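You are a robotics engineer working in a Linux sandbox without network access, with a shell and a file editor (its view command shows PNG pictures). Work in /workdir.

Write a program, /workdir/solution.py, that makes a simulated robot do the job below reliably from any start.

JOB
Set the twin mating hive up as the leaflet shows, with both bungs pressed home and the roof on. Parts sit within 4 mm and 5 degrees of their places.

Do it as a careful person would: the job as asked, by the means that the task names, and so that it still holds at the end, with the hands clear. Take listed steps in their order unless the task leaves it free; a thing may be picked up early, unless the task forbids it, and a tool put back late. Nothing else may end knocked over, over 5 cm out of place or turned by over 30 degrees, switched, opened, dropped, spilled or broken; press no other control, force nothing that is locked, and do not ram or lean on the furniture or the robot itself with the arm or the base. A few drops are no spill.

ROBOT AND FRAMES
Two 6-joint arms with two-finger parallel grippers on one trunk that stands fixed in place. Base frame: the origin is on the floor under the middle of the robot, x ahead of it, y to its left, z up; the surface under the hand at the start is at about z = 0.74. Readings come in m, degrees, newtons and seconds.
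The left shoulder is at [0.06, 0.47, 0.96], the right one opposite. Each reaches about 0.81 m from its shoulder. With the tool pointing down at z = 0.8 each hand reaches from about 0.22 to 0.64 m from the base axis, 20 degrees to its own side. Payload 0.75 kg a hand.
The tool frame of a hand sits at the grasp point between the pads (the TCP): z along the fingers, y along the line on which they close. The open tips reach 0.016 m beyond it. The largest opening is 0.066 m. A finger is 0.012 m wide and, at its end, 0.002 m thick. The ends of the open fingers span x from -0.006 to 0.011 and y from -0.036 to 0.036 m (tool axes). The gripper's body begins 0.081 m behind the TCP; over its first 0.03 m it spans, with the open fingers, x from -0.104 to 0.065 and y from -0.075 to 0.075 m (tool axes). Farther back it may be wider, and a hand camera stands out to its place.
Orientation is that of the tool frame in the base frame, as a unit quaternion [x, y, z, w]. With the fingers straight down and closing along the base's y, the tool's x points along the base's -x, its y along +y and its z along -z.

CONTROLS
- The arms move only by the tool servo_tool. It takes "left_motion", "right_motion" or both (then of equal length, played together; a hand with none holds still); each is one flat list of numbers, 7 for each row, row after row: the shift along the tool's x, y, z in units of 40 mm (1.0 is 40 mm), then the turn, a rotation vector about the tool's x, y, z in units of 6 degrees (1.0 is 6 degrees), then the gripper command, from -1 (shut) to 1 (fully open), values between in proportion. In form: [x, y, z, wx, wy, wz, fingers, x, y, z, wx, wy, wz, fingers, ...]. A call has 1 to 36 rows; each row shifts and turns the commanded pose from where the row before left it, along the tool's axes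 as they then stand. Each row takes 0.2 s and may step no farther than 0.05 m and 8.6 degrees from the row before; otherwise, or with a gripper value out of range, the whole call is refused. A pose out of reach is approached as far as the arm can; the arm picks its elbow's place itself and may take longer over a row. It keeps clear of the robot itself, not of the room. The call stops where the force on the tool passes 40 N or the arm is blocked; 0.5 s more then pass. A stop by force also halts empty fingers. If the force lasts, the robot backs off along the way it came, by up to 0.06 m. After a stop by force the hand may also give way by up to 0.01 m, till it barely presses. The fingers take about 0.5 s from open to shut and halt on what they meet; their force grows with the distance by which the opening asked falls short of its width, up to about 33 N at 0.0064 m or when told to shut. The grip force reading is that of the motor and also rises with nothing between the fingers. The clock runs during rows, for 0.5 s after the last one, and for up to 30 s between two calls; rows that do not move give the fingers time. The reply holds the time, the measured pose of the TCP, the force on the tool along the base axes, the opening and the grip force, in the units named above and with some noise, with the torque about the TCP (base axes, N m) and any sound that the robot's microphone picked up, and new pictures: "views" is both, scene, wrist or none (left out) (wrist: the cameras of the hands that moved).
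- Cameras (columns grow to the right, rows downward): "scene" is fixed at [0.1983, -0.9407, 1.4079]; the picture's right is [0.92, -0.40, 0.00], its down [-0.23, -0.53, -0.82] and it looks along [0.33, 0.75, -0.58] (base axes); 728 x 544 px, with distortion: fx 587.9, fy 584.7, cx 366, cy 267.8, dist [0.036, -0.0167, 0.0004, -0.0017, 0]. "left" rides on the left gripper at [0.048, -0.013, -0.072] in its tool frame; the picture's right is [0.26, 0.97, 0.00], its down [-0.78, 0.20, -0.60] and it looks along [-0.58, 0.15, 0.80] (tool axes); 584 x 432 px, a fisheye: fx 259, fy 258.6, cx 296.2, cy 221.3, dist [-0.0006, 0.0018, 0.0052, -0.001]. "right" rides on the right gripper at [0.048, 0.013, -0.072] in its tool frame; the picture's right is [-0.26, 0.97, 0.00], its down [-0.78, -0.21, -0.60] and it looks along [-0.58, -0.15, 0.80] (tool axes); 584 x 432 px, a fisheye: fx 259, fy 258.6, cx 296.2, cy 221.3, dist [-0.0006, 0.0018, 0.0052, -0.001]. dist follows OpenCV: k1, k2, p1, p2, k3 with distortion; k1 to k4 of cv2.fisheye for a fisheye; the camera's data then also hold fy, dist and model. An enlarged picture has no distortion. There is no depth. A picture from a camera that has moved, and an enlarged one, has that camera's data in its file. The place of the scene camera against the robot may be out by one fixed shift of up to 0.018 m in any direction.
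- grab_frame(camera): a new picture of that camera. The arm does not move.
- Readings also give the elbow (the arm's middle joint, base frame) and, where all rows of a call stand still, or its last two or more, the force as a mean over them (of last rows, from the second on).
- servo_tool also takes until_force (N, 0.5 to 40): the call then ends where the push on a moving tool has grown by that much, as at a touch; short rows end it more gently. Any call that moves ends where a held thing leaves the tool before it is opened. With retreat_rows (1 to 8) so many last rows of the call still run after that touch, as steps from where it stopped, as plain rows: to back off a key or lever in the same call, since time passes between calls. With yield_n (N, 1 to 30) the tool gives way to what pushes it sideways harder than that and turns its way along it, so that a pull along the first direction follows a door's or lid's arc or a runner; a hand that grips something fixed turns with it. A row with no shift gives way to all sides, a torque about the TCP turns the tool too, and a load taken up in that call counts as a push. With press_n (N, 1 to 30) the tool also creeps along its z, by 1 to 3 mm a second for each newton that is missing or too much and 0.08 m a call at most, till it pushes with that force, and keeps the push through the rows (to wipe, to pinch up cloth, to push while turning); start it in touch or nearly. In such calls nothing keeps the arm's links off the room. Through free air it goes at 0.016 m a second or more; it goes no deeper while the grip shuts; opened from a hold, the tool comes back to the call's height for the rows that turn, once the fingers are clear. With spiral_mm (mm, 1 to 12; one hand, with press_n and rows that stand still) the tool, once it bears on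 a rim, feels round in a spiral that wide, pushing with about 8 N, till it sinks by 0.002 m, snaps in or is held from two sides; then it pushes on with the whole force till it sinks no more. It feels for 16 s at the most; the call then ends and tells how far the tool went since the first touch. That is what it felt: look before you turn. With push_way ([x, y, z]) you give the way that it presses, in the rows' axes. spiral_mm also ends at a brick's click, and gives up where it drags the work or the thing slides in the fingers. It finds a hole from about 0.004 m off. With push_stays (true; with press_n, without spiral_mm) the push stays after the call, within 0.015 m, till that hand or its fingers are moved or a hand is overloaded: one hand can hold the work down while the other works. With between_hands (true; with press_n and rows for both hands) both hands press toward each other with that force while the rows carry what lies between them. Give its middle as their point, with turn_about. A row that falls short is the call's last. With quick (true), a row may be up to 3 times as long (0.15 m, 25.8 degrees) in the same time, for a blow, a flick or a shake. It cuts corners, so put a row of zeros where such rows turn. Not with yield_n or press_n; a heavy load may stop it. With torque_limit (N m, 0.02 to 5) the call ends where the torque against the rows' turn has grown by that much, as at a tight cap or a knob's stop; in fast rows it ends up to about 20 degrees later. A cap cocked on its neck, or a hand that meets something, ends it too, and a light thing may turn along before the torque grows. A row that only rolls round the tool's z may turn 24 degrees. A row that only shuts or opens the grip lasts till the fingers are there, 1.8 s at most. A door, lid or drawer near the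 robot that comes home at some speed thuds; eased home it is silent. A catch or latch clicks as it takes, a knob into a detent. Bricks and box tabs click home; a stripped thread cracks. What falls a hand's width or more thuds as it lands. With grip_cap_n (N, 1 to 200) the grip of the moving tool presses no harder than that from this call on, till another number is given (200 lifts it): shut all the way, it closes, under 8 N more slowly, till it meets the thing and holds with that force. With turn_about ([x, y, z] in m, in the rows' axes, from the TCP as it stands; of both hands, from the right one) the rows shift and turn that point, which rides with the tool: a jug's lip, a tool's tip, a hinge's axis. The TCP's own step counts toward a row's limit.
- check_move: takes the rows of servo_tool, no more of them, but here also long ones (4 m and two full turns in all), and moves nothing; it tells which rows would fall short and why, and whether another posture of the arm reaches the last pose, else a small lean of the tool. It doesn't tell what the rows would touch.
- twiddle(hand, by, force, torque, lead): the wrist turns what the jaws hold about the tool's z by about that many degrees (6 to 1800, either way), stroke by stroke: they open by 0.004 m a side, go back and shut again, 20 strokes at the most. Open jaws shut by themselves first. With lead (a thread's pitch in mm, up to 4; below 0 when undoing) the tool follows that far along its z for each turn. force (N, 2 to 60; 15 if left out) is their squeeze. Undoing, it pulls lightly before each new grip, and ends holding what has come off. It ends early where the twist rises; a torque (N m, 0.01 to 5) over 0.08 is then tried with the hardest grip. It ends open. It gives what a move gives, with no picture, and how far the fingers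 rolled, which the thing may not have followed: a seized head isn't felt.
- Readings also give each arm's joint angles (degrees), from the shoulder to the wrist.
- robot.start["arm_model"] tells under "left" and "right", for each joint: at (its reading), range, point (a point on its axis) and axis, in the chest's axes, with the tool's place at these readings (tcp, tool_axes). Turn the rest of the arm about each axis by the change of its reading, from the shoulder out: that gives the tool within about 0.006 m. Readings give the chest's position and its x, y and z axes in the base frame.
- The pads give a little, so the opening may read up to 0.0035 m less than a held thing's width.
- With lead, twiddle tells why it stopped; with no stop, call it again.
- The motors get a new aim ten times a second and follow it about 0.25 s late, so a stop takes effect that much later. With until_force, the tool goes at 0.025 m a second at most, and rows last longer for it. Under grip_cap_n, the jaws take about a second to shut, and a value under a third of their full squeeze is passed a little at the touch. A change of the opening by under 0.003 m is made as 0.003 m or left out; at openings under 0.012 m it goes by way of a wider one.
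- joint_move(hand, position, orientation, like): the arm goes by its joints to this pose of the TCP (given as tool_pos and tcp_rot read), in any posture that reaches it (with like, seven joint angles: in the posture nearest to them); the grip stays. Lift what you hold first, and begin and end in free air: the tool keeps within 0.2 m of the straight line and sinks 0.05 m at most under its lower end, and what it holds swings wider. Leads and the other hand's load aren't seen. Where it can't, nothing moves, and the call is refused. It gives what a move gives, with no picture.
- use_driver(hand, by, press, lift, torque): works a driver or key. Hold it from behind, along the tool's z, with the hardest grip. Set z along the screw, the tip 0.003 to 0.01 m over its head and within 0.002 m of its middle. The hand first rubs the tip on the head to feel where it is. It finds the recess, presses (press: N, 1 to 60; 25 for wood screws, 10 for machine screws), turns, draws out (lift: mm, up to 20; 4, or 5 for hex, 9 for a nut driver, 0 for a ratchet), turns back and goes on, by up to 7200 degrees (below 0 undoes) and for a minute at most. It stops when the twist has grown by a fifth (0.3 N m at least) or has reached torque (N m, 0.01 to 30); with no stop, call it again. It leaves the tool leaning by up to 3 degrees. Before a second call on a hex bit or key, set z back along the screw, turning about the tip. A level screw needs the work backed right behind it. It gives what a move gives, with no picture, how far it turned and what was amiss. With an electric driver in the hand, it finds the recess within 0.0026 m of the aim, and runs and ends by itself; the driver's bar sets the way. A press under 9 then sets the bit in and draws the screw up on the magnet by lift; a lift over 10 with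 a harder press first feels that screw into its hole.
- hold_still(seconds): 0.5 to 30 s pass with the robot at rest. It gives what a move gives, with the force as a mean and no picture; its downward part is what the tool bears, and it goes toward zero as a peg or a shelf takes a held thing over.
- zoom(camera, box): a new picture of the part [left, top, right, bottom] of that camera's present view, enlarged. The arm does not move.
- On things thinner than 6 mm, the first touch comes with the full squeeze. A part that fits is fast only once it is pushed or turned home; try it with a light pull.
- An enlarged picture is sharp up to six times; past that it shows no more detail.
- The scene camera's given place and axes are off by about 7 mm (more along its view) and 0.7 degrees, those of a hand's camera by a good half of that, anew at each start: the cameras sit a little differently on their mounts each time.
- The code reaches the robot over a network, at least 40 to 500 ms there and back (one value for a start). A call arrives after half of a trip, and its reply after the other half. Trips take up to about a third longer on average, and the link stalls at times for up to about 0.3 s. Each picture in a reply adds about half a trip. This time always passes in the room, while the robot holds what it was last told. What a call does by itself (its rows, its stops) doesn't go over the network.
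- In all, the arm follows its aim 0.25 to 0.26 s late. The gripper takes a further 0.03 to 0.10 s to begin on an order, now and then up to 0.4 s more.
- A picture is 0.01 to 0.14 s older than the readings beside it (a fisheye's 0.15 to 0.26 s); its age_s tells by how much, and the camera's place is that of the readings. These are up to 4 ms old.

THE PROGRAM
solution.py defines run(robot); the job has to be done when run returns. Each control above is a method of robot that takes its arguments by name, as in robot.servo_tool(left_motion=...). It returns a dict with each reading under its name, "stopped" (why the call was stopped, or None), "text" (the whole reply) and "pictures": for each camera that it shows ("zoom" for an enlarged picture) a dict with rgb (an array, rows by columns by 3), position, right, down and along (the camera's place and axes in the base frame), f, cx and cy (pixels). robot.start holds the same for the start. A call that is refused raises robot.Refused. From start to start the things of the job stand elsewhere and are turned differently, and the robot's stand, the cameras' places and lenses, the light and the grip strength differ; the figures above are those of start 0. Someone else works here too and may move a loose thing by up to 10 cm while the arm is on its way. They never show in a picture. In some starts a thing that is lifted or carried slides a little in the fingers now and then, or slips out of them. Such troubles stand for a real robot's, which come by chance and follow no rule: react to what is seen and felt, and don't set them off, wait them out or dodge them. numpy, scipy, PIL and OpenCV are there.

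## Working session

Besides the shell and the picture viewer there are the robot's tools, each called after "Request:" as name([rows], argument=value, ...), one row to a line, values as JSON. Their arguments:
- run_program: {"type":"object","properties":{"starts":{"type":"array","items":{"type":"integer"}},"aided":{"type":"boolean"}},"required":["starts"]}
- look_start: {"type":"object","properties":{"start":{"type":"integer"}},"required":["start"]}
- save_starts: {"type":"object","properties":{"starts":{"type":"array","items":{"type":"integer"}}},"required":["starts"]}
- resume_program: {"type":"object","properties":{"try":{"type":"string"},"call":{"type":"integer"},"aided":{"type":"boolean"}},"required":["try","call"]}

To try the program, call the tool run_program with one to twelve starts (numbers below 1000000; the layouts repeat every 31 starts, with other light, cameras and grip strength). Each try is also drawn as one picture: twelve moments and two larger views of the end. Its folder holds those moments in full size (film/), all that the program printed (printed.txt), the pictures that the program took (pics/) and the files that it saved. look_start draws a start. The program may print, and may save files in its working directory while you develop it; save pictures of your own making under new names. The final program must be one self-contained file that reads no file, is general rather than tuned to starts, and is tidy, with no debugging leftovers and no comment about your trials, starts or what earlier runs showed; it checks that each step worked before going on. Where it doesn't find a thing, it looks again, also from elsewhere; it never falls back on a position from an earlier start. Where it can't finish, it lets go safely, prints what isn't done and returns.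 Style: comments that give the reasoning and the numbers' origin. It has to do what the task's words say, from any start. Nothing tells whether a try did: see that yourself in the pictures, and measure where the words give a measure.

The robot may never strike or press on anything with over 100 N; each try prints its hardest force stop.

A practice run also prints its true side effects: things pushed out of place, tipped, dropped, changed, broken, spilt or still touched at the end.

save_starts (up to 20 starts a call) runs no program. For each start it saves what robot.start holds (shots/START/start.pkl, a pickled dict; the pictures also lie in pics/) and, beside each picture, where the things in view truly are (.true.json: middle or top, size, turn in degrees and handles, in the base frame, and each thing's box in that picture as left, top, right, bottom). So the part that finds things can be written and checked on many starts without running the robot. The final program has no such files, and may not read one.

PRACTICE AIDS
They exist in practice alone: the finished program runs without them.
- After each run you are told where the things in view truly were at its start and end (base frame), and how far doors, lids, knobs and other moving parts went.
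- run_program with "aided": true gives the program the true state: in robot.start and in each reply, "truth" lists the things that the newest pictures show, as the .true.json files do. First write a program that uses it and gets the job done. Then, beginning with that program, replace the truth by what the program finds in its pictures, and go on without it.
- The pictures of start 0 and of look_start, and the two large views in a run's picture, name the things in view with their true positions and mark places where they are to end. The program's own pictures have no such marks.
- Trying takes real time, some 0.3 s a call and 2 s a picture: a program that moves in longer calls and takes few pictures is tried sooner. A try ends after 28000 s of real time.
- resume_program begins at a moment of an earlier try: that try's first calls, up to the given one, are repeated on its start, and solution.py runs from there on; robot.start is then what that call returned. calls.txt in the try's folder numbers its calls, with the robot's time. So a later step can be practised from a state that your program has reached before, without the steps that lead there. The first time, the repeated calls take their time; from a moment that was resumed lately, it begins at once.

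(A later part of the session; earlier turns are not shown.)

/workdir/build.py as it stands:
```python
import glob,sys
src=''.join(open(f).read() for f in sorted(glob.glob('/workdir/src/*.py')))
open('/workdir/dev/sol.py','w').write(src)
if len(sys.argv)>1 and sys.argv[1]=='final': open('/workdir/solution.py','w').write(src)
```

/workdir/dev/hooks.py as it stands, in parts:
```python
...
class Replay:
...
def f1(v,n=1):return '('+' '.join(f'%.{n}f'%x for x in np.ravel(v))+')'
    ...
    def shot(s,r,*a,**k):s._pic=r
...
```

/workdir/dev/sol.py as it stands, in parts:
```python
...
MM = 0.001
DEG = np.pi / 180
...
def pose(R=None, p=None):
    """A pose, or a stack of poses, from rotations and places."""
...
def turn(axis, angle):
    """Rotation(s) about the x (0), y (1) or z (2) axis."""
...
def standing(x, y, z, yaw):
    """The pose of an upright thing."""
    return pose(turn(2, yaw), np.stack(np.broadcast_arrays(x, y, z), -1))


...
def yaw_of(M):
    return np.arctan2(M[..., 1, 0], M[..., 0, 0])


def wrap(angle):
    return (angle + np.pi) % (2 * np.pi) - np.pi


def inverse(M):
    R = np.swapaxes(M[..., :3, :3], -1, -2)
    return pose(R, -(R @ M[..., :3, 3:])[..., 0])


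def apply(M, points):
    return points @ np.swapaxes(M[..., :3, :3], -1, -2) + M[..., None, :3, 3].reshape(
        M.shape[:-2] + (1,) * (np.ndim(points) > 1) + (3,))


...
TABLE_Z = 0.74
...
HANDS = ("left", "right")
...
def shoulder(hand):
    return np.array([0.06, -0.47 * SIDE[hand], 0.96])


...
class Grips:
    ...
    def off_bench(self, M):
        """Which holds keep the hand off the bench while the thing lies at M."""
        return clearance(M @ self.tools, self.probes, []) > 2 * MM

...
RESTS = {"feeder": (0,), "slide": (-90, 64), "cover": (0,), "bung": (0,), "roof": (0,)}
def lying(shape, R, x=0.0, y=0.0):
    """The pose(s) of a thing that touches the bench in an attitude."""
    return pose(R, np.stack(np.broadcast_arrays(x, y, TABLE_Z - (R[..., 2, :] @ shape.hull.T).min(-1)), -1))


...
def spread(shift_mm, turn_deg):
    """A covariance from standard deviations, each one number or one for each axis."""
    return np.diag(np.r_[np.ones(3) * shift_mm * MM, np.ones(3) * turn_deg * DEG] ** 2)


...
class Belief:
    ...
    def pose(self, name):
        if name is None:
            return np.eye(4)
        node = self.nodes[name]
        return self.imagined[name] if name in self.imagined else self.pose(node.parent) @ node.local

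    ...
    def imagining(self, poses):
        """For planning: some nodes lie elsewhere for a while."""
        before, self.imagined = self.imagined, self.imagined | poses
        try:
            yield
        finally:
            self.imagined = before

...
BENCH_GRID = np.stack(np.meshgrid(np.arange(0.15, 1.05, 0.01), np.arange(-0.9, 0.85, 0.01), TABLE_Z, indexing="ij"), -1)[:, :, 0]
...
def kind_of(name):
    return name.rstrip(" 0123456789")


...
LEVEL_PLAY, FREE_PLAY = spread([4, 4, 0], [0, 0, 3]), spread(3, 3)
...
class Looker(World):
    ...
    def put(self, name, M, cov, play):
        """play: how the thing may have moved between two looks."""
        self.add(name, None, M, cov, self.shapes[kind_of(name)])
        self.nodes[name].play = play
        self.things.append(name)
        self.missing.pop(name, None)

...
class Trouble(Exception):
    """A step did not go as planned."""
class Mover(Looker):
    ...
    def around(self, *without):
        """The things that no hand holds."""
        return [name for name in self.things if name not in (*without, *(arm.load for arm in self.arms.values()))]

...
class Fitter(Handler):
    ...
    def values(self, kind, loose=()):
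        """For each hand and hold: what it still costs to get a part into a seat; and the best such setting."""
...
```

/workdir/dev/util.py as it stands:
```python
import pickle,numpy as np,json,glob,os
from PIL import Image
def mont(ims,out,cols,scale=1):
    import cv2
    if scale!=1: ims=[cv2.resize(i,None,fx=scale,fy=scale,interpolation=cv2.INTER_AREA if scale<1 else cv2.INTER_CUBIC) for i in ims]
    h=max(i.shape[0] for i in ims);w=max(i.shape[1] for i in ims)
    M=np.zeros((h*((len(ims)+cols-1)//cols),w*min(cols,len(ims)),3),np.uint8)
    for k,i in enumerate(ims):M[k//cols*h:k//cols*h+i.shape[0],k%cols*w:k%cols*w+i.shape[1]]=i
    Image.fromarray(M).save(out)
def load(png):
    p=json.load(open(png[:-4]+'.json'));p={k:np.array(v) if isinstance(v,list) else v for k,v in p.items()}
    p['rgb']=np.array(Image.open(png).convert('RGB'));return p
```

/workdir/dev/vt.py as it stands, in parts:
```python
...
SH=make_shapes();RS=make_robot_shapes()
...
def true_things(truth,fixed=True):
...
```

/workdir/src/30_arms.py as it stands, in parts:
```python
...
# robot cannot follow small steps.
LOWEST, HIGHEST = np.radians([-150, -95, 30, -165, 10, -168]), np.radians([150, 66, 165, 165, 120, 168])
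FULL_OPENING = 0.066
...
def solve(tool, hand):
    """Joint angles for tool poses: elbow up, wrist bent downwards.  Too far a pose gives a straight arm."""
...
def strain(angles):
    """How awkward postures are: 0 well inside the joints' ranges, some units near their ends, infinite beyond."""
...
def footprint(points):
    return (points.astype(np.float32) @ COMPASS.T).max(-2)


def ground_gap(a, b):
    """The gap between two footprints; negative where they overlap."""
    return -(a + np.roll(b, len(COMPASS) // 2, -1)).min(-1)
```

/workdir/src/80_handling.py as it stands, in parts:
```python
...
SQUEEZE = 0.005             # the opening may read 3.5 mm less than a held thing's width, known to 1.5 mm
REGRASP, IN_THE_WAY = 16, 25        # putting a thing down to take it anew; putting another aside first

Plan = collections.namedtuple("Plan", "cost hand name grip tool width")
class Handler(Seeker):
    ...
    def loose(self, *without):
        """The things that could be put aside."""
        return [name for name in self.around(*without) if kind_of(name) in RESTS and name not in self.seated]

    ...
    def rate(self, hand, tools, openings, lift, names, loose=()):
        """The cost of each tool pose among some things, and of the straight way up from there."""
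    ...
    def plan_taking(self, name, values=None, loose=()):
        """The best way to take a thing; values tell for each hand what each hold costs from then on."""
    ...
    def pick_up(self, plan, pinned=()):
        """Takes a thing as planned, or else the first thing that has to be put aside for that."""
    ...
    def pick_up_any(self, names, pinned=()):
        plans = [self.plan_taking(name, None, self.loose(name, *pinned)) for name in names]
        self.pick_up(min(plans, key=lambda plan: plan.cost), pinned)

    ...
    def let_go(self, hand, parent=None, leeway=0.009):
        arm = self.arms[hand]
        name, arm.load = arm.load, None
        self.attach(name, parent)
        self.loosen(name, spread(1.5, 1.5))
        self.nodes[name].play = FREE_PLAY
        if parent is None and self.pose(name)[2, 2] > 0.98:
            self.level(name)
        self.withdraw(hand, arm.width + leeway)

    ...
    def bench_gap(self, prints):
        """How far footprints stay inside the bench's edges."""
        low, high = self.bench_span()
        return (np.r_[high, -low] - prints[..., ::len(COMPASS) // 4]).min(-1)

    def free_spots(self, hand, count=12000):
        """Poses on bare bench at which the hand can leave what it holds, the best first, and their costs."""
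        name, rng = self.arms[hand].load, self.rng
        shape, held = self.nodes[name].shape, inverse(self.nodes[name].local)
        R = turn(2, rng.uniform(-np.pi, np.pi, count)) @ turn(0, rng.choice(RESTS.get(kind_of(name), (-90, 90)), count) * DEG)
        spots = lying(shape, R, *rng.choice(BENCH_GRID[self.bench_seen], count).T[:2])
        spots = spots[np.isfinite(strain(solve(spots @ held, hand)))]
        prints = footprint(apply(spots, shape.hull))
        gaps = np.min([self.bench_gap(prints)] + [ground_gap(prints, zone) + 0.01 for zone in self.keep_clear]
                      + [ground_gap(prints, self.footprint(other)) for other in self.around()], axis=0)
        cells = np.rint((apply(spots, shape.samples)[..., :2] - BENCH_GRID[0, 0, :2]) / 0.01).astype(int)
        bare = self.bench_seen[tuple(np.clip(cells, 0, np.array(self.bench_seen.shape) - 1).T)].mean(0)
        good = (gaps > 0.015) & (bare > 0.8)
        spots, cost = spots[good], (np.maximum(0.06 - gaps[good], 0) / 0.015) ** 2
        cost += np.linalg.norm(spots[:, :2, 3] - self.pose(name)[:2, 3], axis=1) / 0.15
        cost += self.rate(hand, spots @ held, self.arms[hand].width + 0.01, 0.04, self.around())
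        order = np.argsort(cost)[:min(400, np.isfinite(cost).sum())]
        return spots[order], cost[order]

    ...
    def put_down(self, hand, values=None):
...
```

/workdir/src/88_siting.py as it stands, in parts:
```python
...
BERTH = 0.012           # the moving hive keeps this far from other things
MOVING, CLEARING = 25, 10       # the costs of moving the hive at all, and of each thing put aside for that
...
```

```bash
cd /workdir && cat src/88_siting.py dev/hooks.py dev/ps.py dev/fw.py
```

```text
# ---------------------------------------------------------------------------------------------
# Siting the hive.  Where it stands, the arms may not reach all its seats, above all when its front
# faces away.  It is too heavy for one hand to lift, so it is drawn over the bench by a wall.
# ---------------------------------------------------------------------------------------------

SITE_STEP, SITE_TURN = 0.015, 7.5 * DEG
BERTH = 0.012           # the moving hive keeps this far from other things
MOVING, CLEARING = 25, 10       # the costs of moving the hive at all, and of each thing put aside for that


class Siter(Fitter):
    def fixed(self):
        return [name for name in self.around("hive") if name not in self.loose()]

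    def taking_costs(self, hand, name, names):
        grips = self.grips[kind_of(name)]
        return grips.costs + self.rate(hand, self.pose(name) @ grips.tools, grips.widths + 0.01, self.lift_for(name), names)

    def entry_costs(self, kind):
        """For each hand and hold: about what it costs to get a part of a kind into it."""
        grips, name = self.grips[kind], next(name for name in self.things if kind_of(name) == kind)
        costs = {hand: self.taking_costs(hand, name, []) for hand in HANDS}
        if kind in RESTS:
            costs = {hand: np.minimum(cost, REGRASP + grips.costs) for hand, cost in costs.items()}
        for _ in range(2):
            costs = {hand: np.minimum(costs[hand], (grips.passing_costs + costs[OTHER_HAND[hand]]).min(1) + grips.costs)
                     for hand in HANDS}
        return costs

    def building_costs(self, sites):
        """About what it costs to fill all seats, for each of a stack of the hive's poses."""
        total, hive = np.zeros(len(sites)), [(self.shapes["hive"], lying(self.shapes["hive"], np.eye(3)))]
        for kind, seats in SEATS.items():
            grips, entry = self.grips[kind], self.entry_costs(kind)
            usable = grips.fit & grips.off_bench(lying(self.shapes[kind], np.eye(3)))
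            for seat in seats:
                tools = (seat @ likenesses(kind)[:2 - (kind == "bung"), None] @ grips.tools[usable]).reshape(-1, 4, 4)
                free = clearance(hive[0][1] @ shift(z=3 * MM) @ tools, grips.probes, hive) > 0
                best = np.full(len(sites), np.inf)
                for hand in HANDS:
                    entries = np.resize(entry[hand][usable], len(tools))
                    holds = np.flatnonzero(free & np.isfinite(entries))
                    holds = holds[::1 + len(holds) // 90]
                    open_sites = np.flatnonzero(np.isfinite(total))
                    poses = sites[open_sites, None] @ tools[holds]
                    # An arm near the end of its reach is coarse, and the hive may yet shift a little.
                    cost = strain(solve(poses, hand))
                    near = np.isfinite(cost)
                    cost[near] = np.maximum(cost[near], strain(solve(shift(z=HOVER[kind]) @ poses[near], hand)))
                    cost = np.where(cost < 2.5, 2 * cost + entries[holds], np.inf)
                    if kind == "slide":
                        near = np.isfinite(cost)
                        cost[near] += np.where(clearance(poses[near], grips.probes[::3], self.solids(self.fixed())) > 0.01, 0, np.inf)
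                    best[open_sites] = np.minimum(best[open_sites], cost.min(1, initial=np.inf))
                total += best
        return total

    def access_gaps(self, name, prints):
        """For footprints of the hive: the room that they leave for a hand that takes a thing."""
        grips, gaps = self.grips[kind_of(name)], [np.full(len(prints), -1.0)]
        for hand in HANDS:
            holds = np.flatnonzero(self.taking_costs(hand, name, self.fixed()) < 8)
            for tool in self.pose(name) @ grips.tools[holds[::1 + len(holds) // 10]]:
                points = apply(tool, grips.probes[:, :3])
                gaps.append(ground_gap(prints, footprint(points[points[:, 2] < TABLE_Z + (RIM + 10) * MM])))
        gaps = np.max(gaps, axis=0)
        return np.where(gaps > -1, gaps, 1.0)

    def plan_site(self):
        """The hive's poses on its way to the best site; for each loose thing in that way, how soon it is."""
        M, hull = self.pose("hive"), self.shapes["hive"].hull
        steps = np.stack(np.meshgrid(np.arange(-16, 7), np.arange(-16, 17), np.arange(48), indexing="ij"), -1)
        cells = np.arange(steps.size // 3).reshape(steps.shape[:3])
        start, steps = cells[16, 16, 0], steps.reshape(-1, 3)
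        sites = standing(*(M[:2, 3] + SITE_STEP * steps[:, :2]).T, TABLE_Z, yaw_of(M) + SITE_TURN * steps[:, 2])
        prints = (footprint(hull @ np.swapaxes(sites[:48, :3, :3], 1, 2))[steps[:, 2]]
                  + sites[:, :3, 3].astype(np.float32) @ COMPASS.T)

        def too_near(gaps):
            return gaps < min(BERTH, gaps[start] - MM)

        gaps = [self.bench_gap(prints)] + [ground_gap(prints, self.footprint(name)) for name in self.fixed()]
        barred = np.any([too_near(gap) for gap in gaps], axis=0) | (abs(steps[:, :2] - [-5, 0]) >= [11, 16]).any(1)
        tight = sum((np.maximum(2.5 * BERTH - gap, 0) / BERTH) ** 2 for gap in gaps) / 3
        loose = self.loose()
        covers = np.array([too_near(ground_gap(prints, self.footprint(name))) for name in loose])
        prices = np.array([CLEARING if np.isfinite(self.plan_taking(name, None, self.loose(name)).cost) else 6 * CLEARING
                           for name in loose])
        sources, targets, weights = [], [], []
        for move in itertools.product((-1, 0, 1), repeat=3):
            a, b = cells.ravel(), np.roll(cells, move, (0, 1, 2)).ravel()
            a, b = a[~barred[a] & ~barred[b]], b[~barred[a] & ~barred[b]]
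            sources.append(a)
            targets.append(b)
            weights.append(0.3 * np.linalg.norm(move) + tight[b] + prices @ (covers[:, b] & ~covers[:, a]))
        graph = csr_matrix((np.concatenate(weights), (np.concatenate(sources), np.concatenate(targets))), (cells.size,) * 2)
        distances, previous = dijkstra(graph, indices=start, return_predecessors=True)

        ends = np.flatnonzero(np.isfinite(distances) & (steps % 2 == 0).all(1))
        shuts_in = np.array([self.access_gaps(name, prints[ends]) < 0 for name in loose]) & ~covers[:, ends]
        costs = distances[ends] + MOVING * (ends != start) + self.building_costs(sites[ends]) + prices @ shuts_in
        if not np.isfinite(costs.min()):
            raise Trouble("there is no site at which the hive can be built")
        path = [ends[np.argmin(costs)]]
        while path[0] != start:
            path.insert(0, previous[path[0]])
        blockers = {name: np.argmax(covered) if covered.any() else len(path) for name, covered, shut
                    in zip(loose, covers[:, path], shuts_in[:, np.argmin(costs)]) if covered.any() or shut}
        return sites[path], blockers

    def move_hive(self):
        """Does the next thing to get the hive to a good site; False if it is there."""
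        path, blockers = self.plan_site()
        if len(path) == 1:
            return False
        plans = [self.plan_taking(name, None, self.loose(name)) for name in blockers]
        plans = [plan for plan in plans if np.isfinite(plan.cost)]
        if plans:
            self.keep_clear += list(footprint(apply(path, self.shapes["hive"].hull)) + BERTH)
            self.pick_up(min(plans, key=lambda plan: plan.cost))
        else:
            self.drag(path[:min(blockers.values(), default=len(path))])
        return True

    def drag(self, path):
        """Draws the hive along a path, as far as one hold will do."""
        grips, plans = self.grips["hive"], []
        for hand in HANDS:
            holds, angles = np.arange(len(grips.tools)), solve(path[0] @ grips.tools, hand)
            # Fingers that lean along the wall have a longer hold on it, to turn it by.
            worst = grips.costs + 2 * abs(grips.tools[:, 2, 2] + 0.75)
            for count, M in enumerate(path):
                cost = self.rate(hand, M @ grips.tools[holds], 0.03, 0, self.around("hive"))
                now = solve(M @ grips.tools[holds], hand)
                good = (cost < 6) & (abs(now - angles).max(1) < 35 * DEG)
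                holds, angles, worst = holds[good], now[good], worst[good] + cost[good] / len(path)
                if not len(holds):
                    break
                plans.append((worst.min() - 1.5 * count, count, hand, holds[np.argmin(worst)]))
        _, count, hand, grip = min(plans, default=(0, 0, None, None))
        if not count:
            raise Trouble("no hand can move the hive")
        self.rest(OTHER_HAND[hand])
        self.reach_for(hand, "hive", grips.tools[grip], grips.widths[grip])
        self.grip(hand, "hive", grip)
        self.haul(hand, path[1:count + 1])
        self.glide(hand, self.pose(hand), afresh=True)
        self.let_go(hand, leeway=0.016)
        self.inspect(hand, "hive")

    def haul(self, hand, path):
        """The hive trails the hand by some degrees, so the hand's camera corrects its lead as it goes."""
        node = self.nodes["hive"]
        for index, M in enumerate(path):
            for _ in range(3):
                self.glide(hand, M @ inverse(node.local), SLOW, node.local[:3, 3])
                if index % 2 == 0 or index == len(path) - 1:
                    self.loosen("hive", spread(1.5, 1.5))
                    self.check_load(hand)
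                distance, angle = gap(self.pose("hive"), M)
                if distance < BERTH and angle < 6 * DEG:
                    break
            else:
                raise Trouble("the hive does not follow the hand")
"""dev: recording robot and replay"""
import pickle,time,numpy as np,cv2,os
class Recorder:
    def __init__(s,robot):
        s._r=robot;s.Refused=robot.Refused;s.start=robot.start;s.n=0;s.f=open('calls.pkl','wb');s.last=robot.start;s.truth=robot.start.get('truth')
        s._dump(('start',{},robot.start))
    def _dump(s,rec):
        m,k,r=rec;r=dict(r)
        if r.get('pictures'):r['pictures']={c:{**p,'rgb':cv2.imencode('.png',p['rgb'],[cv2.IMWRITE_PNG_COMPRESSION,1])[1]} for c,p in r['pictures'].items()}
        pickle.dump((m,k,r),s.f);s.f.flush()
    def __getattr__(s,m):
        def call(**k):
            r=getattr(s._r,m)(**k);s.n+=1;s._dump((m,k,r));s.last=r
            if r.get('truth'):s.truth=r['truth']
            return r
        return call
def records(run):
    f=open(f'/workdir/runs/{run}/calls.pkl','rb');out=[]
    while True:
        try:out.append(pickle.load(f))
        except (EOFError,pickle.UnpicklingError):return out
def decode(r):
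    r=dict(r)
    if r.get('pictures'):r['pictures']={c:{**p,'rgb':cv2.imdecode(p['rgb'],1)} for c,p in r['pictures'].items()}
    return r
class End(BaseException):pass
class Replay:
    class Refused(Exception):pass
    def __init__(s,run,stop=None):
        s.recs=records(run);s.start=s.last=decode(s.recs[0][2]);s.n=0;s.stop=stop;s.truth=s.start.get('truth')
    def __getattr__(s,m):
        def call(**k):
            if s.n+1>=len(s.recs) or s.n==s.stop:raise End('end')
            name,kk,r=s.recs[s.n+1]
            if name!=m or kk.get('camera')!=k.get('camera'):raise End(f'diverged at {s.n+1}: {name} vs {m}')
            s.n+=1;s.last=decode(r)
            if r.get('truth'):s.truth=r['truth']
            return s.last
        return call

# ---- logging
import sol
LOG=[None]
def log(*a):
    if LOG[0] is None:LOG[0]=open('log.txt','w')
    print(*a,file=LOG[0],flush=True)
def f1(v,n=1):return '('+' '.join(f'%.{n}f'%x for x in np.ravel(v))+')'
def show(M):
    r=sol.Rotation.from_matrix(M[:3,:3]).as_euler('ZYX',degrees=True);return f1(M[:3,3]*1000)+f1(r)
def wrap_method(cls,name,after):
    f=getattr(cls,name)
    def g(self,*a,**k):
        r=f(self,*a,**k);after(self,r,*a,**k);return r
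    setattr(cls,name,g)
def truth_error(w,name):
    """believed minus true centre (mm) and yaw"""
    NM={'hive':'twin mating hive','divider':'divider','frame':'mini frame','feeder':'mini feeder','cover':'inner cover','roof':'mating hive roof','slide':'queen guard slide','bung':'cork bung'}
    k=sol.kind_of(name);T=[t for t in getattr(w.robot,'truth',None) or [] if t['name']==NM.get(k)]
    if not T:return ''
    M=w.pose(name);c=sol.apply(M,w.shapes[k].centre);t=min(T,key=lambda t:np.linalg.norm(c-t['centre']))
    y=np.degrees(sol.yaw_of(M))-t['yaw'];y=(y+180)%360-180 if k in('hive','slide') else (y+90)%180-90
    return 'err'+f1((c-t['centre'])*1000,0)+('' if k=='bung' else ' yaw%.0f'%y)+' tilt%.0f/%d'%(np.degrees(np.arccos(min(1,M[2,2]))),t['tilt'])
def install():
    def found(s,r,kind,*a,**k):log(f'   find #{s.world.robot.n} {s.picture.camera} f{s.picture.f:.0f} {kind}:',*['[s%.2f f%.2f m%.2f n%d %s]'%(m.support,m.filled,m.merit,m.count,f1(m.found[:2,3]*1000,0)) for m in r[:3]])
    wrap_method(sol.Search,'find',found)
    def entered(s,r,name,*a):log(f' enter {name}',show(s.pose(name)),truth_error(s,name))
    wrap_method(sol.Looker,'enter',entered)
    def matched(s,r,pic,name,extra=0):s.__dict__.setdefault('_m',[]).append(r);s._m=s._m[-3:]
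    wrap_method(sol.World,'match',matched)
    f=sol.Looker.track
    def track(s,pic,name):
        s._m=[];cam=pic.camera+' camera';A=s.relative(name,cam)[0];r=f(s,pic,name)
        if s._m[0].count>=25:
            d=sol.difference(A,s.relative(name,cam)[0])
            log(f'   track #{s.robot.n} {pic.camera} {name} {r}',*['s%.2f/%.2f n%d'%(m.support,m.score,m.count) for m in s._m],'d',f1(d[:3]*1000),f1(np.degrees(d[3:])))
        return r
    sol.Looker.track=track

# ---- step logging and checkpoints
def trace_call(cls,name,before=None,after=None):
    f=getattr(cls,name)
    def g(s,*a,**k):
        if before:log(before(s,*a,**k))
        r=f(s,*a,**k)
        if after:log(after(s,r,*a,**k))
        return r
    setattr(cls,name,g)
def seat_off(w,name):
    k=sol.kind_of(name)
    if k not in sol.SEATS or 'hive' not in w.things:return ''
    o=min((w.off_seat(name,S@L) for S in sol.SEATS[k] for L in sol.likenesses(k)),key=lambda o:np.linalg.norm(o[0][:2])+.05*np.linalg.norm(o[1]))
    sd=np.sqrt(np.diag(w.doubt(name,'hive')))
    return 'off'+f1(o[0]*1000)+f1(np.degrees(o[1]))+' sd'+f1(sd[:3]*1000)+f1(np.degrees(sd[3:]))
def checkpoint(w,tag):
    r=w.robot;w.robot=None;keep={k:w.__dict__.pop(k) for k in('shapes','robot_shapes','grips','_m','_pic') if k in w.__dict__}
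    sh={n:x.shape for n,x in w.nodes.items()};ids={id(v):('s',k) for k,v in keep['shapes'].items()}|{id(v):('r',k) for k,v in keep['robot_shapes'].items()}
    for x in w.nodes.values():x.shape=ids.get(id(x.shape))
    os.makedirs('cp',exist_ok=True);pickle.dump(w,open(f'cp/{r.n+r.base}.pkl','wb'))
    for n,x in w.nodes.items():x.shape=sh[n]
    w.robot=r;w.__dict__.update(keep);log(f'CHECKPOINT {r.n+r.base} {tag}')
def restore(path,robot):
    w=pickle.load(open(path,'rb'));w.robot=robot;w.shapes=sol.make_shapes();w.robot_shapes=sol.make_robot_shapes()
    w.grips={k:sol.Grips(k,w.shapes[k],w.robot_shapes) for k in sol.PINCHES}
    for x in w.nodes.values():
        if x.shape:x.shape=(w.shapes if x.shape[0]=='s' else w.robot_shapes)[x.shape[1]]
    return w
Recorder.base=0;Replay.base=0
def install2():
    M=sol.Mover;H=sol.Handler;F=sol.Fitter
    def tl(s,h):
        a=s.arms[h];return 'q'+f1(np.degrees(a.angles),0)+' F'+f1(a.force,0)+' w%.1f'%(a.opening*1000)
    def ms(s,h,tool,point=sol.PINCH):
        o,a=s.miss(h,tool,point);return 'miss'+f1(o*1000)+' %.1f'%np.degrees(a)
    trace_call(M,'travel',after=lambda s,r,h,tool,*a,**k:f'  travel #{s.robot.n} {h} '+ms(s,h,tool)+' '+tl(s,h))
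    trace_call(M,'glide',after=lambda s,r,h,tool,pace=0,point=sol.PINCH,*a,**k:f'    glide #{s.robot.n} '+ms(s,h,tool,point)+' F'+f1(s.arms[h].force,0))
    trace_call(H,'reach_for',before=lambda s,h,n,g:f'REACH {h} {n} pinch'+f1(sol.apply(s.grips[sol.kind_of(n)].tools[g],sol.PINCH)*1000,0)+' tilt%.0f'%np.degrees(np.arccos(-(s.pose(n)@s.grips[sol.kind_of(n)].tools[g])[2,2]))+' '+truth_error(s,n))
    trace_call(H,'grip',after=lambda s,r,h,n,g:f' GRIP #{s.robot.n} {n} '+tl(s,h))
    trace_call(H,'let_go',before=lambda s,h,*a,**k:f' LETGO #{s.robot.n} '+tl(s,h))
    trace_call(F,'watch',after=lambda s,r,h,n,*a,**k:f'  watch #{s.robot.n} {n} '+seat_off(s,n))
    trace_call(M,'press',before=lambda s,h,*a,**k:s.__dict__.__setitem__('_p',s.pose(h)) or f'    press{a} sway{"sway" in k}',after=lambda s,r,h,*a,**k:f'      #{s.robot.n} moved'+f1((s.pose(h)-s._p)[:3,3]*1000)+' F'+f1(s.arms[h].force,0)+(' '+seat_off(s,s.arms[h].load)[:40] if s.arms[h].load else ''))
    trace_call(F,'check_seat',after=lambda s,r,n,*a:f' CHECK #{s.robot.n} {n} {r} '+seat_off(s,n))
    trace_call(H,'pass_on',before=lambda s,h,*a:f'PASS from {h}')
    trace_call(sol.Looker,'weigh_front',after=lambda s,r,p:f'   front {s.front_odds:.0f} '+truth_error(s,'hive'))
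VIEWF=[None]
def install3():
    def dump(s,pic):
        if VIEWF[0] is None:VIEWF[0]=open('views.pkl','wb')
        pickle.dump(dict(n=s.robot.n,cam=pic.camera,V=s.pose(pic.camera+' camera'),things={n:s.pose(n) for n in s.things},hands={h:(s.pose(h),a.opening) for h,a in s.arms.items()}),VIEWF[0]);VIEWF[0].flush()
    def shot(s,r,*a,**k):s._pic=r
    wrap_method(sol.World,'shoot',shot)
    wrap_method(sol.Looker,'look',lambda s,r,*a,**k:dump(s,s.__dict__.pop('_pic')))
    wrap_method(sol.Fitter,'check_seat',lambda s,r,*a,**k:dump(s,s.__dict__.pop('_pic')))
    wrap_method(sol.Looker,'discover',lambda s,r,*a,**k:s.__dict__.pop('_pic',None))
def views(run):
    f=open(f'/workdir/runs/{run}/views.pkl','rb');R=records(run);out={}
    while True:
        try:v=pickle.load(f)
        except (EOFError,pickle.UnpicklingError):return out
        v['rec']=R[v['n']][2];out[v['n']]=v
"""planning simulator: ideal execution on a fake world.  ps.py starts... (env J=jitter seed)"""
from fw import *
from ov import sheet
class Ideal(Builder):
    def say(s,*a):s.story.append(' '.join(map(str,a)))
    def seek(s,*a):raise Trouble('seek')
    def review(s,*a):pass
    def look(s,cam,names,*a):return dict.fromkeys(names,True)
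    def recover(s):s.say('!!');s.bad+=1
    def set_opening(s,h,o):s.arms[h].opening=o
    def jump(s,h,tool):
        a=s.arms[h];a.read=a.command=tool;a.angles=solve(tool,h);s.nodes[h].local=tool
        assert (a.angles>LOWEST-8*DEG).all() and (a.angles<HIGHEST+8*DEG).all(),('range',np.degrees(a.angles))
    def play(s,h,path,*a,**k):s.jump(h,forward(path[-1],h))
    def press(s,*a,**k):pass
    def grip(s,h,name,g):
        G=s.grips[kind_of(name)];s.nodes[name].parent=h;s.nodes[name].local=inverse(G.tools[g]);s.arms[h].load=name;s.arms[h].width=s.arms[h].opening=G.widths[g]
    def take(s,p):s.say(f'{p.hand[0].upper()}:{p.name.replace(" ","")}[{p.cost:.0f}{"s" if not np.allclose(p.tool,s.grips[kind_of(p.name)].tools[p.grip]) else ""}]');super().take(p)
    def pass_on(s,*a):s.say('pass');super().pass_on(*a)
    def put_down(s,h,*a):
        n=s.arms[h].load;super().put_down(h,*a);s.nodes[n].local=lying(s.nodes[n].shape,s.pose(n)[:3,:3],*s.pose(n)[:2,3]);s.say('down'+f1(s.pose(n)[:2,3],2))
    def haul(s,h,path):
        super().haul(h,path);s.say(f'DRAG{h[0]}{len(path)}'+f1(s.pose('hive')[:2,3],2)+'%.0f'%np.degrees(yaw_of(s.pose('hive'))))
    def set_in(s,h,n,seat):
        s.rest(OTHER_HAND[h]);s.travel(h,s.aim(n,seat,HOVER[kind_of(n)]+.005));s.glide(h,s.aim(n,seat,0));s.say('set%.0f'%np.degrees(s.arms[h].angles[2]));s.let_go(h,seat.base);s.seated[n]=seat
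        if kind_of(n)=='bung':s.press_home(h,n)
    def step(s):
        try:
            was=s.sited;r=super().step()
            if s.sited and not was:s.pic=top(s,k=350)
            return r
        except Trouble as e:
            s.say('TROUBLE',e)
            if s.bad>2:raise StopIteration
            raise
def make(s):
    w=fake_world(s,Ideal);w.story=[];w.bad=0;w.missing={};w.robot.Refused=Trouble;w.pic=None
    for h in HANDS:w.jump(h,forward(w.arms[h].resting,h))
    return w
if __name__=='__main__':
    ims=[]
    for s in map(int,sys.argv[1:]):
        t=time.time();w=make(s);a=top(w,k=350,title=str(s))
        try:r=w.work()
        except StopIteration:r='FAILED'
        print(s,r,'%.0fs'%(time.time()-t),' '.join(w.story),flush=True)
        ims+=[a]+([w.pic] if w.pic is not None else [])
    sheet(ims,os.environ.get('O','/workdir/v/a.png'),1000)
"""a Fitter filled from the truth of a saved start"""
import sys;sys.path.insert(0,'/workdir/dev')
from vt import *
from hooks import *
def fake_world(s,cls=None):
    r,truth,_=shot(s);R=Fake();R.start=r;R.truth=truth;R.n=0;w=(cls or Fitter)(R);cnt=collections.Counter()
    for k,M in true_things(truth):
        cnt[k]+=1;n=k if k in('hive','roof','divider','rack','divider stand','slide stand') else f'{k} {cnt[k]}'
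        w.put(n,M,spread(1,1),FREE_PLAY)
    d=w.pose('divider')[:3,3] if 'divider' in w.things else np.array([.355,.3,0]);w.dx,w.dy=d[0]-.355,d[1]-.252
    w.put('leaflet',standing(.72+w.dx,w.dy-.15,.74,0),spread(1,1),FREE_PLAY)
    g=BENCH_GRID;w.bench_seen=(g[...,0]>.22+w.dx)&(g[...,0]<.95+w.dx)&(g[...,1]>-.69+w.dy)&(g[...,1]<.5+w.dy)
    return w
def top(w,extra=(),k=330,title=''):
    im=np.full((int(.8*k),int(1.4*k),3),255,np.uint8);P=lambda p:np.rint(np.c_[(.7-p[:,1])*k,(.95-p[:,0])*k]).astype(np.int32)
    for p in P(BENCH_GRID[w.bench_seen]):
        if 0<=p[1]<im.shape[0] and 0<=p[0]<im.shape[1]:im[p[1]-2:p[1]+2,max(p[0]-2,0):p[0]+2]=(250,225,220)
    col={'hive':(0,140,0),'slide':(200,160,0),'bung':(150,80,0),'feeder':(90,90,255),'cover':(200,120,40),'roof':(90,90,90)}
    for n,M,c in [(n,w.pose(n),col.get(kind_of(n),(0,0,0))) for n in w.things]+[(n,M,(255,0,255)) for n,M in extra]:
        sh=w.shapes[kind_of(n)];cv2.polylines(im,[cv2.convexHull(P(apply(M,sh.hull)))],True,c,1)
        if n=='hive':cv2.line(im,*map(tuple,P(apply(M,np.array([[-.1,-.085,0],[.1,-.085,0]])))),c,3)
    cv2.putText(im,title,(4,14),0,.5,(0,0,0),1);return im
if __name__=='__main__':
    from ov import sheet
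    ims=[]
    for s in range(20):
        w=fake_world(s);o=[]
        for n in w.things:
            if kind_of(n) in SEATS:
                c=min(w.taking_costs(h,n).min() for h in HANDS)
                if c>5:o.append(f'{n} {c:.0f} '+f1(w.pose(n)[:2,3],2))
        print(s,len(w.things),o);ims.append(top(w,k=265,title=str(s)))
    sheet(ims)
```

View /workdir/start0/pics/000_scene.png

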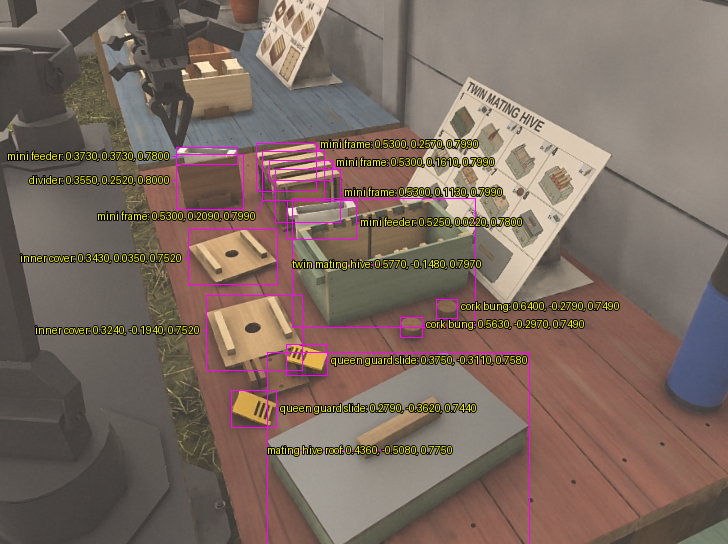

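```bash
cd /workdir; cat dev/t19.py dev/t18.py dev/vt.py; python -c "
import pickle;s=pickle.load(open('shots/0/start.pkl','rb'));import pprint;pprint.pprint(s['arm_model']['left'],width=200,compact=True)"
```

```text
from ps import *
r=shot(0)[0]
for j in r['arm_model']['right']['joints'] if 'joints' in r['arm_model']['right'] else []:print(j['range'],end=' ')
print()
for s in range(20):
    w=make(s);o=[]
    for n in w.loose():
        c=w.plan_taking(n,None,w.loose(n));
        if c.cost>6:
            g=w.grips[kind_of(n)]
            free=min(w.taking_costs(h,n,[]).min() for h in HANDS);nohive=min(w.taking_costs(h,n,w.fixed()).min() for h in HANDS)
            o.append(f'{n} {f1(w.pose(n)[:2,3],2)} cost {c.cost:.0f} nohive {nohive:.0f} alone {free:.0f};')
    print(s,f1(shot(s)[0]['chest position'],3),*o,flush=True)
from ps import *
ims=[]
for s in map(int,sys.argv[1:]):
    w=make(s);p,b=w.plan_site();w.keep_clear=list(footprint(apply(p,w.shapes['hive'].hull))+BERTH)
    n='cover 1';ex=[('hive',p[-1])];cnt=[]
    for h in HANDS:
        g=w.grips['cover'];k=np.argmin(g.costs+2*abs(g.tools[:,2,2]+.85)-g.tools[:,2,0]);M=w.pose(n);nd=w.nodes[n]
        nd.parent=h;nd.local=inverse(g.tools[k]);w.arms[h].load=n;w.arms[h].width=.012
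        S,c=w.free_spots(h);ex+=[(n,x) for x in S[:15]];cnt.append(len(S));w.arms[h].load=None;nd.parent=None;nd.local=M
    ims.append(top(w,ex,k=350,title=f'{s} {cnt}'))
sheet(ims)
"""dev helpers for vision tests"""
import sys;sys.path.insert(0,'/workdir/dev')
import pickle,time
from sol import *
import sol
from util import mont
np.set_printoptions(precision=2,suppress=True,linewidth=170)
SH=make_shapes();RS=make_robot_shapes()
NM={'twin mating hive':'hive','divider':'divider','mini frame':'frame','mini feeder':'feeder','inner cover':'cover','mating hive roof':'roof','queen guard slide':'slide','cork bung':'bung'}
def true_things(truth,fixed=True):
    o=[]
    for t in truth:
        k=NM.get(t['name'])
        if not k: continue
        c=np.array(t['centre'],float);R=turn(2,t['yaw']*DEG)
        if k=='slide':
            R=R@turn(0,t['tilt']*DEG);o.append((k,pose(R,c-R@[0,-.012,.0275])));continue
        c[2]=t['foot_top_z'][0]
        if k=='hive':c+=R@[0,.01,0]
        o.append((k,pose(R,c)))
        if k=='divider' and fixed:
            o+=[('divider stand',pose(p=c-[0,0,.008])),('rack',pose(p=c+[.175,-.067,-.008])),('slide stand',pose(p=c+[-.025,-.557,-.008]))]
    return o
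def given(p): return pose(Rotation.from_matrix(np.array([p['right'],p['down'],p['along']]).T).as_matrix(),p['position'])
def angles_of(r,h):
    q=np.radians(r[h+'_joint angles']);s=SIDE[h];return np.array([s*q[0],q[1],q[3],s*q[4],q[5],s*q[6]])
def fingers(T,w): return [(RS[s],T@shift(y=s*w/2)) for s in(-1,1)]
def draw(pic,ms,sc=1):
    im=cv2.resize(np.clip(pic.rgb*1.25,0,255).astype(np.uint8),None,fx=sc,fy=sc,interpolation=cv2.INTER_CUBIC)
    for m in ms:
        if not m.count:continue
        o=m.outline;px=o.pixels+o.across*(o.slopes@difference(o.seen,m.seen))[:,None]
        for p,s in zip(px,m.scores):
            x,y=np.rint((p+.5)*sc-.5).astype(int);im[y:y+2,x:x+2]=(0,255,255) if s>-.5 else (255,0,255)
    return im
def crop(v,shape,M,others=(),size=430,lines=True,pad=1.15):
    """crop of view v round a shape with its visible edges"""
    pic=Picture(v['data'],v['cam']);seen=inverse(v['V'])@M;px=pic.project(apply(seen,shape.corners))
    c=(px.min(0)+px.max(0))/2;r=np.ptp(px,axis=0).max()/2*pad;k=size/2/r
    A=np.array([[k,0,size/2-k*c[0]],[0,k,size/2-k*c[1]]]);im=cv2.warpAffine(v['data']['rgb'],A,(size,size),flags=cv2.INTER_CUBIC)
    im=np.clip((im.astype(float)-30)*1.45,0,255).astype(np.uint8)
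    if lines:
        P=apply(seen,shape.points);u=pic.project(P);bodies=[(shape,M)]+list(others)
        d=np.max([trace(bodies,v['V'],pic.rays(u+e))[0] for e in([.02,.01],[-.02,-.01],[.01,-.02],[-.01,.02])],0)
        u=np.rint(u[d>P[:,2]-.0004]@A[:,:2].T+A[:,2]).astype(int);u=u[((u>=0)&(u<size)).all(1)];im[u[:,1],u[:,0]]=(0,255,255)
    return im
def best_views(VIEWS,kind,shape,n=4,need=.9,offset=np.eye(4),spreadout=True):
    c=[]
    for v in VIEWS:
        pic=None
        for name,M in v['things'].items():
            if kind_of(name)!=kind:continue
            M=M@offset;X=apply(inverse(v['V'])@M,shape.corners);d=v['data'];u=X[:,:2]/X[:,2:]*d['f']+[d['cx'],d['cy']]
            if (X[:,2]<.02).any() or ((u>0)&(u<d['rgb'].shape[1::-1])).all(1).mean()<need:continue
            oth=[b for T,w in v['hands'].values() for b in fingers(T,w)]+[(SH[kind_of(m)],Y) for m,Y in v['things'].items() if kind_of(m) in('hive','roof') and m!=name]
            if (trace(oth,v['V'],X/X[:,2:])[0]<X[:,2]-.02).mean()>1-need+.15:continue
            c.append((d['f']/X[:,2].mean(),unit(inverse(inverse(v['V'])@M)[:3,3]),v,M))
    out=[]
    for s,dirn,v,M in sorted(c,key=lambda x:-x[0]):
        if all(dirn@o[0]<.93 for o in out):out.append((dirn,v,M))
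    return [(v,M) for _,v,M in out[:n]]
class Fake: pass
def shot(s):
    """start, truth and the undistorted scene picture"""
    import json
    r=pickle.load(open(f'/workdir/shots/{s}/start.pkl','rb'));seen={}
    for c in('scene','left','right'):
        for t in json.load(open(f'/workdir/shots/{s}/pics/000_{c}.true.json'))['things']:seen[t['name'],tuple(t['centre'])]=t
    p=r['pictures']['scene'];K=np.array([[p['f'],0,p['cx']-.5],[0,p['fy'],p['cy']-.5],[0,0,1]]);K2=K.copy();K2[1,1]=p['f']
    return r,list(seen.values()),dict(rgb=cv2.undistort(p['rgb'],K,np.array(p['dist']),None,K2),f=p['f'],cx=p['cx'],cy=p['cy'])
NA='BENCH GREEN WOOD BROWN CORK WAX WHITE YELLOW SLATE METAL DARK OTHER BLUE'.split()
{'at': [60.98, 20.06, 0.0, 60.12, 0.04, 100.75, 60.7],
 'axis': [[0.0, 0.0, -1.0], [0.8744, 0.4851, 0.0], [0.0, 0.0, 0.0], [0.8744, 0.4851, 0.0], [-0.478, 0.8616, -0.1705], [0.8745, 0.485, -0.0007], [0.0085, -0.0139, 0.9999]],
 'point': [[0.06, 0.47, -0.0481], [0.06, 0.47, 0.0], [0.06, 0.47, 0.0], [0.1371, 0.3311, 0.2614], [0.2327, 0.1588, 0.2955], [0.2805, 0.0726, 0.3125], [0.2796, 0.0741, 0.2078]],
 'range': [[-175.0, 175.0], [-104.0, 70.0], [0.0, 0.0], [2.0, 178.0], [-175.0, 175.0], [-105.0, 126.0], [-175.0, 175.0]],
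 'slides': [False, False, False, False, False, False, False],
 'tcp': [0.2788, 0.0754, 0.1128],
 'tool_axes': [[-1.0, 0.0042, 0.0078], [0.0043, 0.9999, 0.0139], [-0.0077, 0.0139, -0.9999]]}
```

```bash
cd /workdir && python build.py && cat > dev/t20.py <<'E'
from fw import *
for s in range(20):
    r,truth,_=shot(s);o=[]
    for k,M in true_things(truth,False):
        c=apply(M,SH[k].centre);d=min(np.linalg.norm((c-shoulder(h))[:2]) for h in HANDS)
        h=min(HANDS,key=lambda h:np.linalg.norm((c-shoulder(h))[:2]));v=c-shoulder(h)
        near=np.linalg.norm((apply(M,SH[k].hull)-shoulder(h))[:,:2],axis=1).min()
        if d>.66 and k!='hive':o.append(f'{k} {f1(c,3)} d{d:.3f} near{near:.3f} tilt{np.degrees(np.arctan2(M[2,1],M[2,2])):.0f} relyaw{np.degrees(wrap(yaw_of(M)-np.arctan2(v[1],v[0]))):.0f};')
    print(s,*o)
E
cd dev && OMP_NUM_THREADS=1 python t20.py
```

```text
0
1
2
3 bung (0.717 -0.166 0.749) d0.724 near0.706 tilt0 relyaw4;
4
5 slide (0.706 -0.117 0.744) d0.736 near0.707 tilt64 relyaw-52;
6
7 slide (0.706 -0.206 0.744) d0.698 near0.678 tilt64 relyaw-0;
8 slide (0.633 -0.123 0.744) d0.670 near0.644 tilt64 relyaw-19; bung (0.713 -0.228 0.749) d0.696 near0.679 tilt0 relyaw-27;
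9 bung (0.692 -0.171 0.749) d0.699 near0.682 tilt0 relyaw-50;
10 bung (0.699 0.157 0.749) d0.712 near0.694 tilt0 relyaw120;
11
12
13
14
15
16
17
18
19 frame (0.580 0.063 0.799) d0.660 near0.602 tilt0 relyaw38;
```

```bash
cd /workdir && python - <<'E'
import re
def sub(f,a,b,n=1):
    s=open(f).read();assert s.count(a)>=1,(f,a);open(f,'w').write(s.replace(a,b) if n==0 else s.replace(a,b,n))
sub('src/30_arms.py','np.radians([-150, -95, 30, -165, 10, -168]), np.radians([150, 66, 165, 165, 120, 168])','np.radians([-150, -95, 28, -165, 10, -168]), np.radians([150, 68.5, 165, 165, 120, 168])')
s=open('src/80_handling.py').read()
a=s.index('    def free_spots(');b=s.index('    def put_down(')
s=s[:a]+'''    def free_spots(self, name, count=9000):
        """Poses at which a thing can be left, and their costs."""
        kind, shape, rng = kind_of(name), self.nodes[name].shape, self.rng
        others, cells = self.around(name), BENCH_GRID[self.bench_seen]
        zones = np.array([self.footprint(other) for other in others] + [zone - 0.008 for zone in self.keep_clear])
        room = ground_gap(footprint(cells[:, None])[:, None], zones).min(1)
        reach = np.min([np.linalg.norm((cells - shoulder(hand))[:, :2], axis=1) for hand in HANDS], axis=0)
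        cells = cells[(room > np.sort(shape.high - shape.low)[1] / 2) & (reach < 0.68)]
        R = turn(2, rng.uniform(-np.pi, np.pi, count)) @ turn(0, rng.choice(RESTS.get(kind, (-90, 90)), count) * DEG)
        spots = lying(shape, R, *(rng.choice(cells, count) - R @ shape.centre).T[:2]) if len(cells) else np.zeros((0, 4, 4))
        prints = footprint(apply(spots, shape.hull))
        gaps = np.min([self.bench_gap(prints) + 0.015] + [ground_gap(prints, zone) for zone in zones], axis=0)
        cells = np.rint((apply(spots, shape.samples)[..., :2] - BENCH_GRID[0, 0, :2]) / 0.01).astype(int)
        bare = self.bench_seen[tuple(np.clip(cells, 0, np.array(self.bench_seen.shape) - 1).T)].mean(0)
        good = (gaps > 0.012) & (bare > 0.7)
        spots, costs = spots[good], (np.maximum(0.05 - gaps[good], 0) / 0.016) ** 2
        # One cover also lies well on the battens of the other.
        for other in self.loose(name):
            if kind == kind_of(other) == "cover" and self.pose(other)[2, 3] < TABLE_Z + 3 * MM:
                stacked = self.pose(other) @ standing(0, 0, shape.high[2], np.arange(24) * 15 * DEG)
                prints = footprint(apply(stacked, shape.hull))
                gaps = np.min([ground_gap(prints, zone) for zone in np.delete(zones, others.index(other), 0)], axis=0)
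                spots, costs = np.vstack([spots, stacked[gaps > 0.005]]), np.r_[costs, np.full(np.sum(gaps > 0.005), 5.0)]
        return spots, costs + np.linalg.norm(spots[:, :2, 3] - self.pose(name)[:2, 3], axis=1) / 0.2

    def plan_clearing(self, name, pinned=()):
        """The best way to take a thing that is only to be put aside."""
        grips, (spots, costs) = self.grips[kind_of(name)], self.free_spots(name)
        some = self.rng.permutation(len(spots))[:300]
        poses = spots[some, None] @ grips.tools
        return self.plan_taking(name, {hand: (strain(solve(poses, hand)) + costs[some, None]).min(0, initial=NO_ROOM)
                                       for hand in HANDS}, self.loose(name, *pinned))

    def choose_spot(self, hand, values):
        """The free spot within the hand's reach from which the thing is best taken again."""
        name = self.arms[hand].load
        grips, (spots, costs) = self.grips[kind_of(name)], self.free_spots(name)
        costs += self.rate(hand, spots @ inverse(self.nodes[name].local), self.arms[hand].width + 0.01, 0.04, self.around())
        order = np.argsort(costs)[:min(400, np.isfinite(costs).sum())]
        spots, costs = spots[order], costs[order]
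        if not len(spots):
            raise Trouble(f"there is no room to put the {name} down")
        # First by the arms' reach alone, then exactly for the best few.
        later = np.full(len(spots), 100.0)
        for tilt, taker in itertools.product(np.unique(spots[:, 2, 1].round(1)), HANDS):
            some = np.flatnonzero(spots[:, 2, 1].round(1) == tilt)
            value = grips.costs + (0 if values is None else values[taker])
            holds = np.flatnonzero(grips.off_bench(spots[some[0]]) & np.isfinite(value))
            holds = holds[np.argsort(value[holds] + self.rng.uniform(0, 4, len(holds)))[:120]]
            cost = strain(solve(spots[some, None] @ grips.tools[holds], taker)) + value[holds]
            later[some] = np.minimum(later[some], cost.min(1, initial=np.inf))

        def total(index):
            with self.imagining({name: spots[index]}):
                return costs[index] + min(self.plan_taking(name, values).cost, 100)

        return spots[min(np.argsort(costs + later)[:5], key=total)]

'''+s[b:]
open('src/80_handling.py','w').write(s)
sub('src/80_handling.py','''REGRASP, IN_THE_WAY = 16, 25        # putting a thing down to take it anew; putting another aside first''','''REGRASP, IN_THE_WAY = 16, 25        # putting a thing down to take it anew; putting another aside first
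NO_ROOM = 60                        # taking a thing for which the hand reaches no free spot''')
sub('src/80_handling.py','''        plans = [self.plan_taking(name, None, self.loose(name, *pinned)) for name in names]
        self.pick_up(min(plans, key=lambda plan: plan.cost), pinned)''','''        self.pick_up(min((self.plan_clearing(name, pinned) for name in names), key=lambda plan: plan.cost), pinned)''')
sub('src/80_handling.py','''        if parent is None and self.pose(name)[2, 2] > 0.98:''','''        if parent is None and self.pose(name)[2, 2] > 0.98 and self.pose(name)[2, 3] < TABLE_Z + 0.012:''')
sub('src/88_siting.py','''        plans = [self.plan_taking(name, None, self.loose(name)) for name in blockers]
        plans = [plan for plan in plans if np.isfinite(plan.cost)]
        if plans:
            self.keep_clear += list(footprint(apply(path, self.shapes["hive"].hull)) + BERTH)
''','''        self.keep_clear = list(footprint(apply(path, self.shapes["hive"].hull)) + BERTH)
        plans = [plan for plan in map(self.plan_clearing, blockers) if np.isfinite(plan.cost)]
        if plans:
''')
sub('src/88_siting.py','MOVING, CLEARING = 25, 10 ','MOVING, CLEARING = 40, 10 ')
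sub('src/88_siting.py','np.where(cost < 2.5, 2 * cost','np.where(cost < 2.1, 2 * cost')
sub('dev/fw.py','''    g=BENCH_GRID;''','''    w.put('flask',standing(.68+w.dx,w.dy-.62,.74,0),spread(1,1),FREE_PLAY)
    g=BENCH_GRID;''')
E
grep -h "enter flask\|enter leaflet\|enter standing" runs/*/log.txt | head -20; python build.py
```

```text
 enter flask (873.7 -584.1 740.0)(-172.2 -0.0 -0.0) 
 enter standing divider (353.6 253.2 740.1)(179.3 0.0 0.0) 
 enter leaflet (696.7 -84.2 740.0)(-1.8 0.0 0.0) 
 enter flask (915.6 -605.3 740.0)(77.2 -0.0 0.0) 
 enter standing divider (353.5 295.2 740.3)(-179.5 0.0 -0.2) 
 enter leaflet (821.9 -98.0 740.0)(-0.9 0.0 0.0) 
 enter flask (949.3 -534.6 740.0)(-51.0 -0.0 0.0) 
 enter standing divider (432.0 305.4 740.0)(179.3 -0.0 0.0) 
 enter leaflet (700.1 67.6 740.0)(-6.0 -0.0 -0.0) 
 enter flask (881.1 -476.1 740.0)(150.1 0.0 -0.0) 
 enter leaflet (781.1 -55.4 740.0)(5.0 0.0 -0.0) 
 enter flask (939.5 -422.9 740.0)(8.2 -0.0 0.0) 
 enter standing divider (397.9 394.4 740.1)(0.4 0.0 -0.0) 
 enter leaflet (781.2 -54.3 740.0)(5.4 0.0 0.0) 
 enter flask (938.5 -423.2 740.0)(-141.9 0.0 0.0) 
 enter standing divider (398.2 395.2 740.0)(0.4 0.0 -0.0) 
 enter leaflet (679.5 13.0 740.0)(4.0 0.0 0.0) 
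 enter flask (870.1 -488.6 740.0)(50.8 0.0 0.0) 
 enter standing divider (341.1 344.2 739.8)(179.8 -0.1 0.0) 
 enter leaflet (718.6 109.7 740.0)(-7.6 0.0 -0.0) 
```

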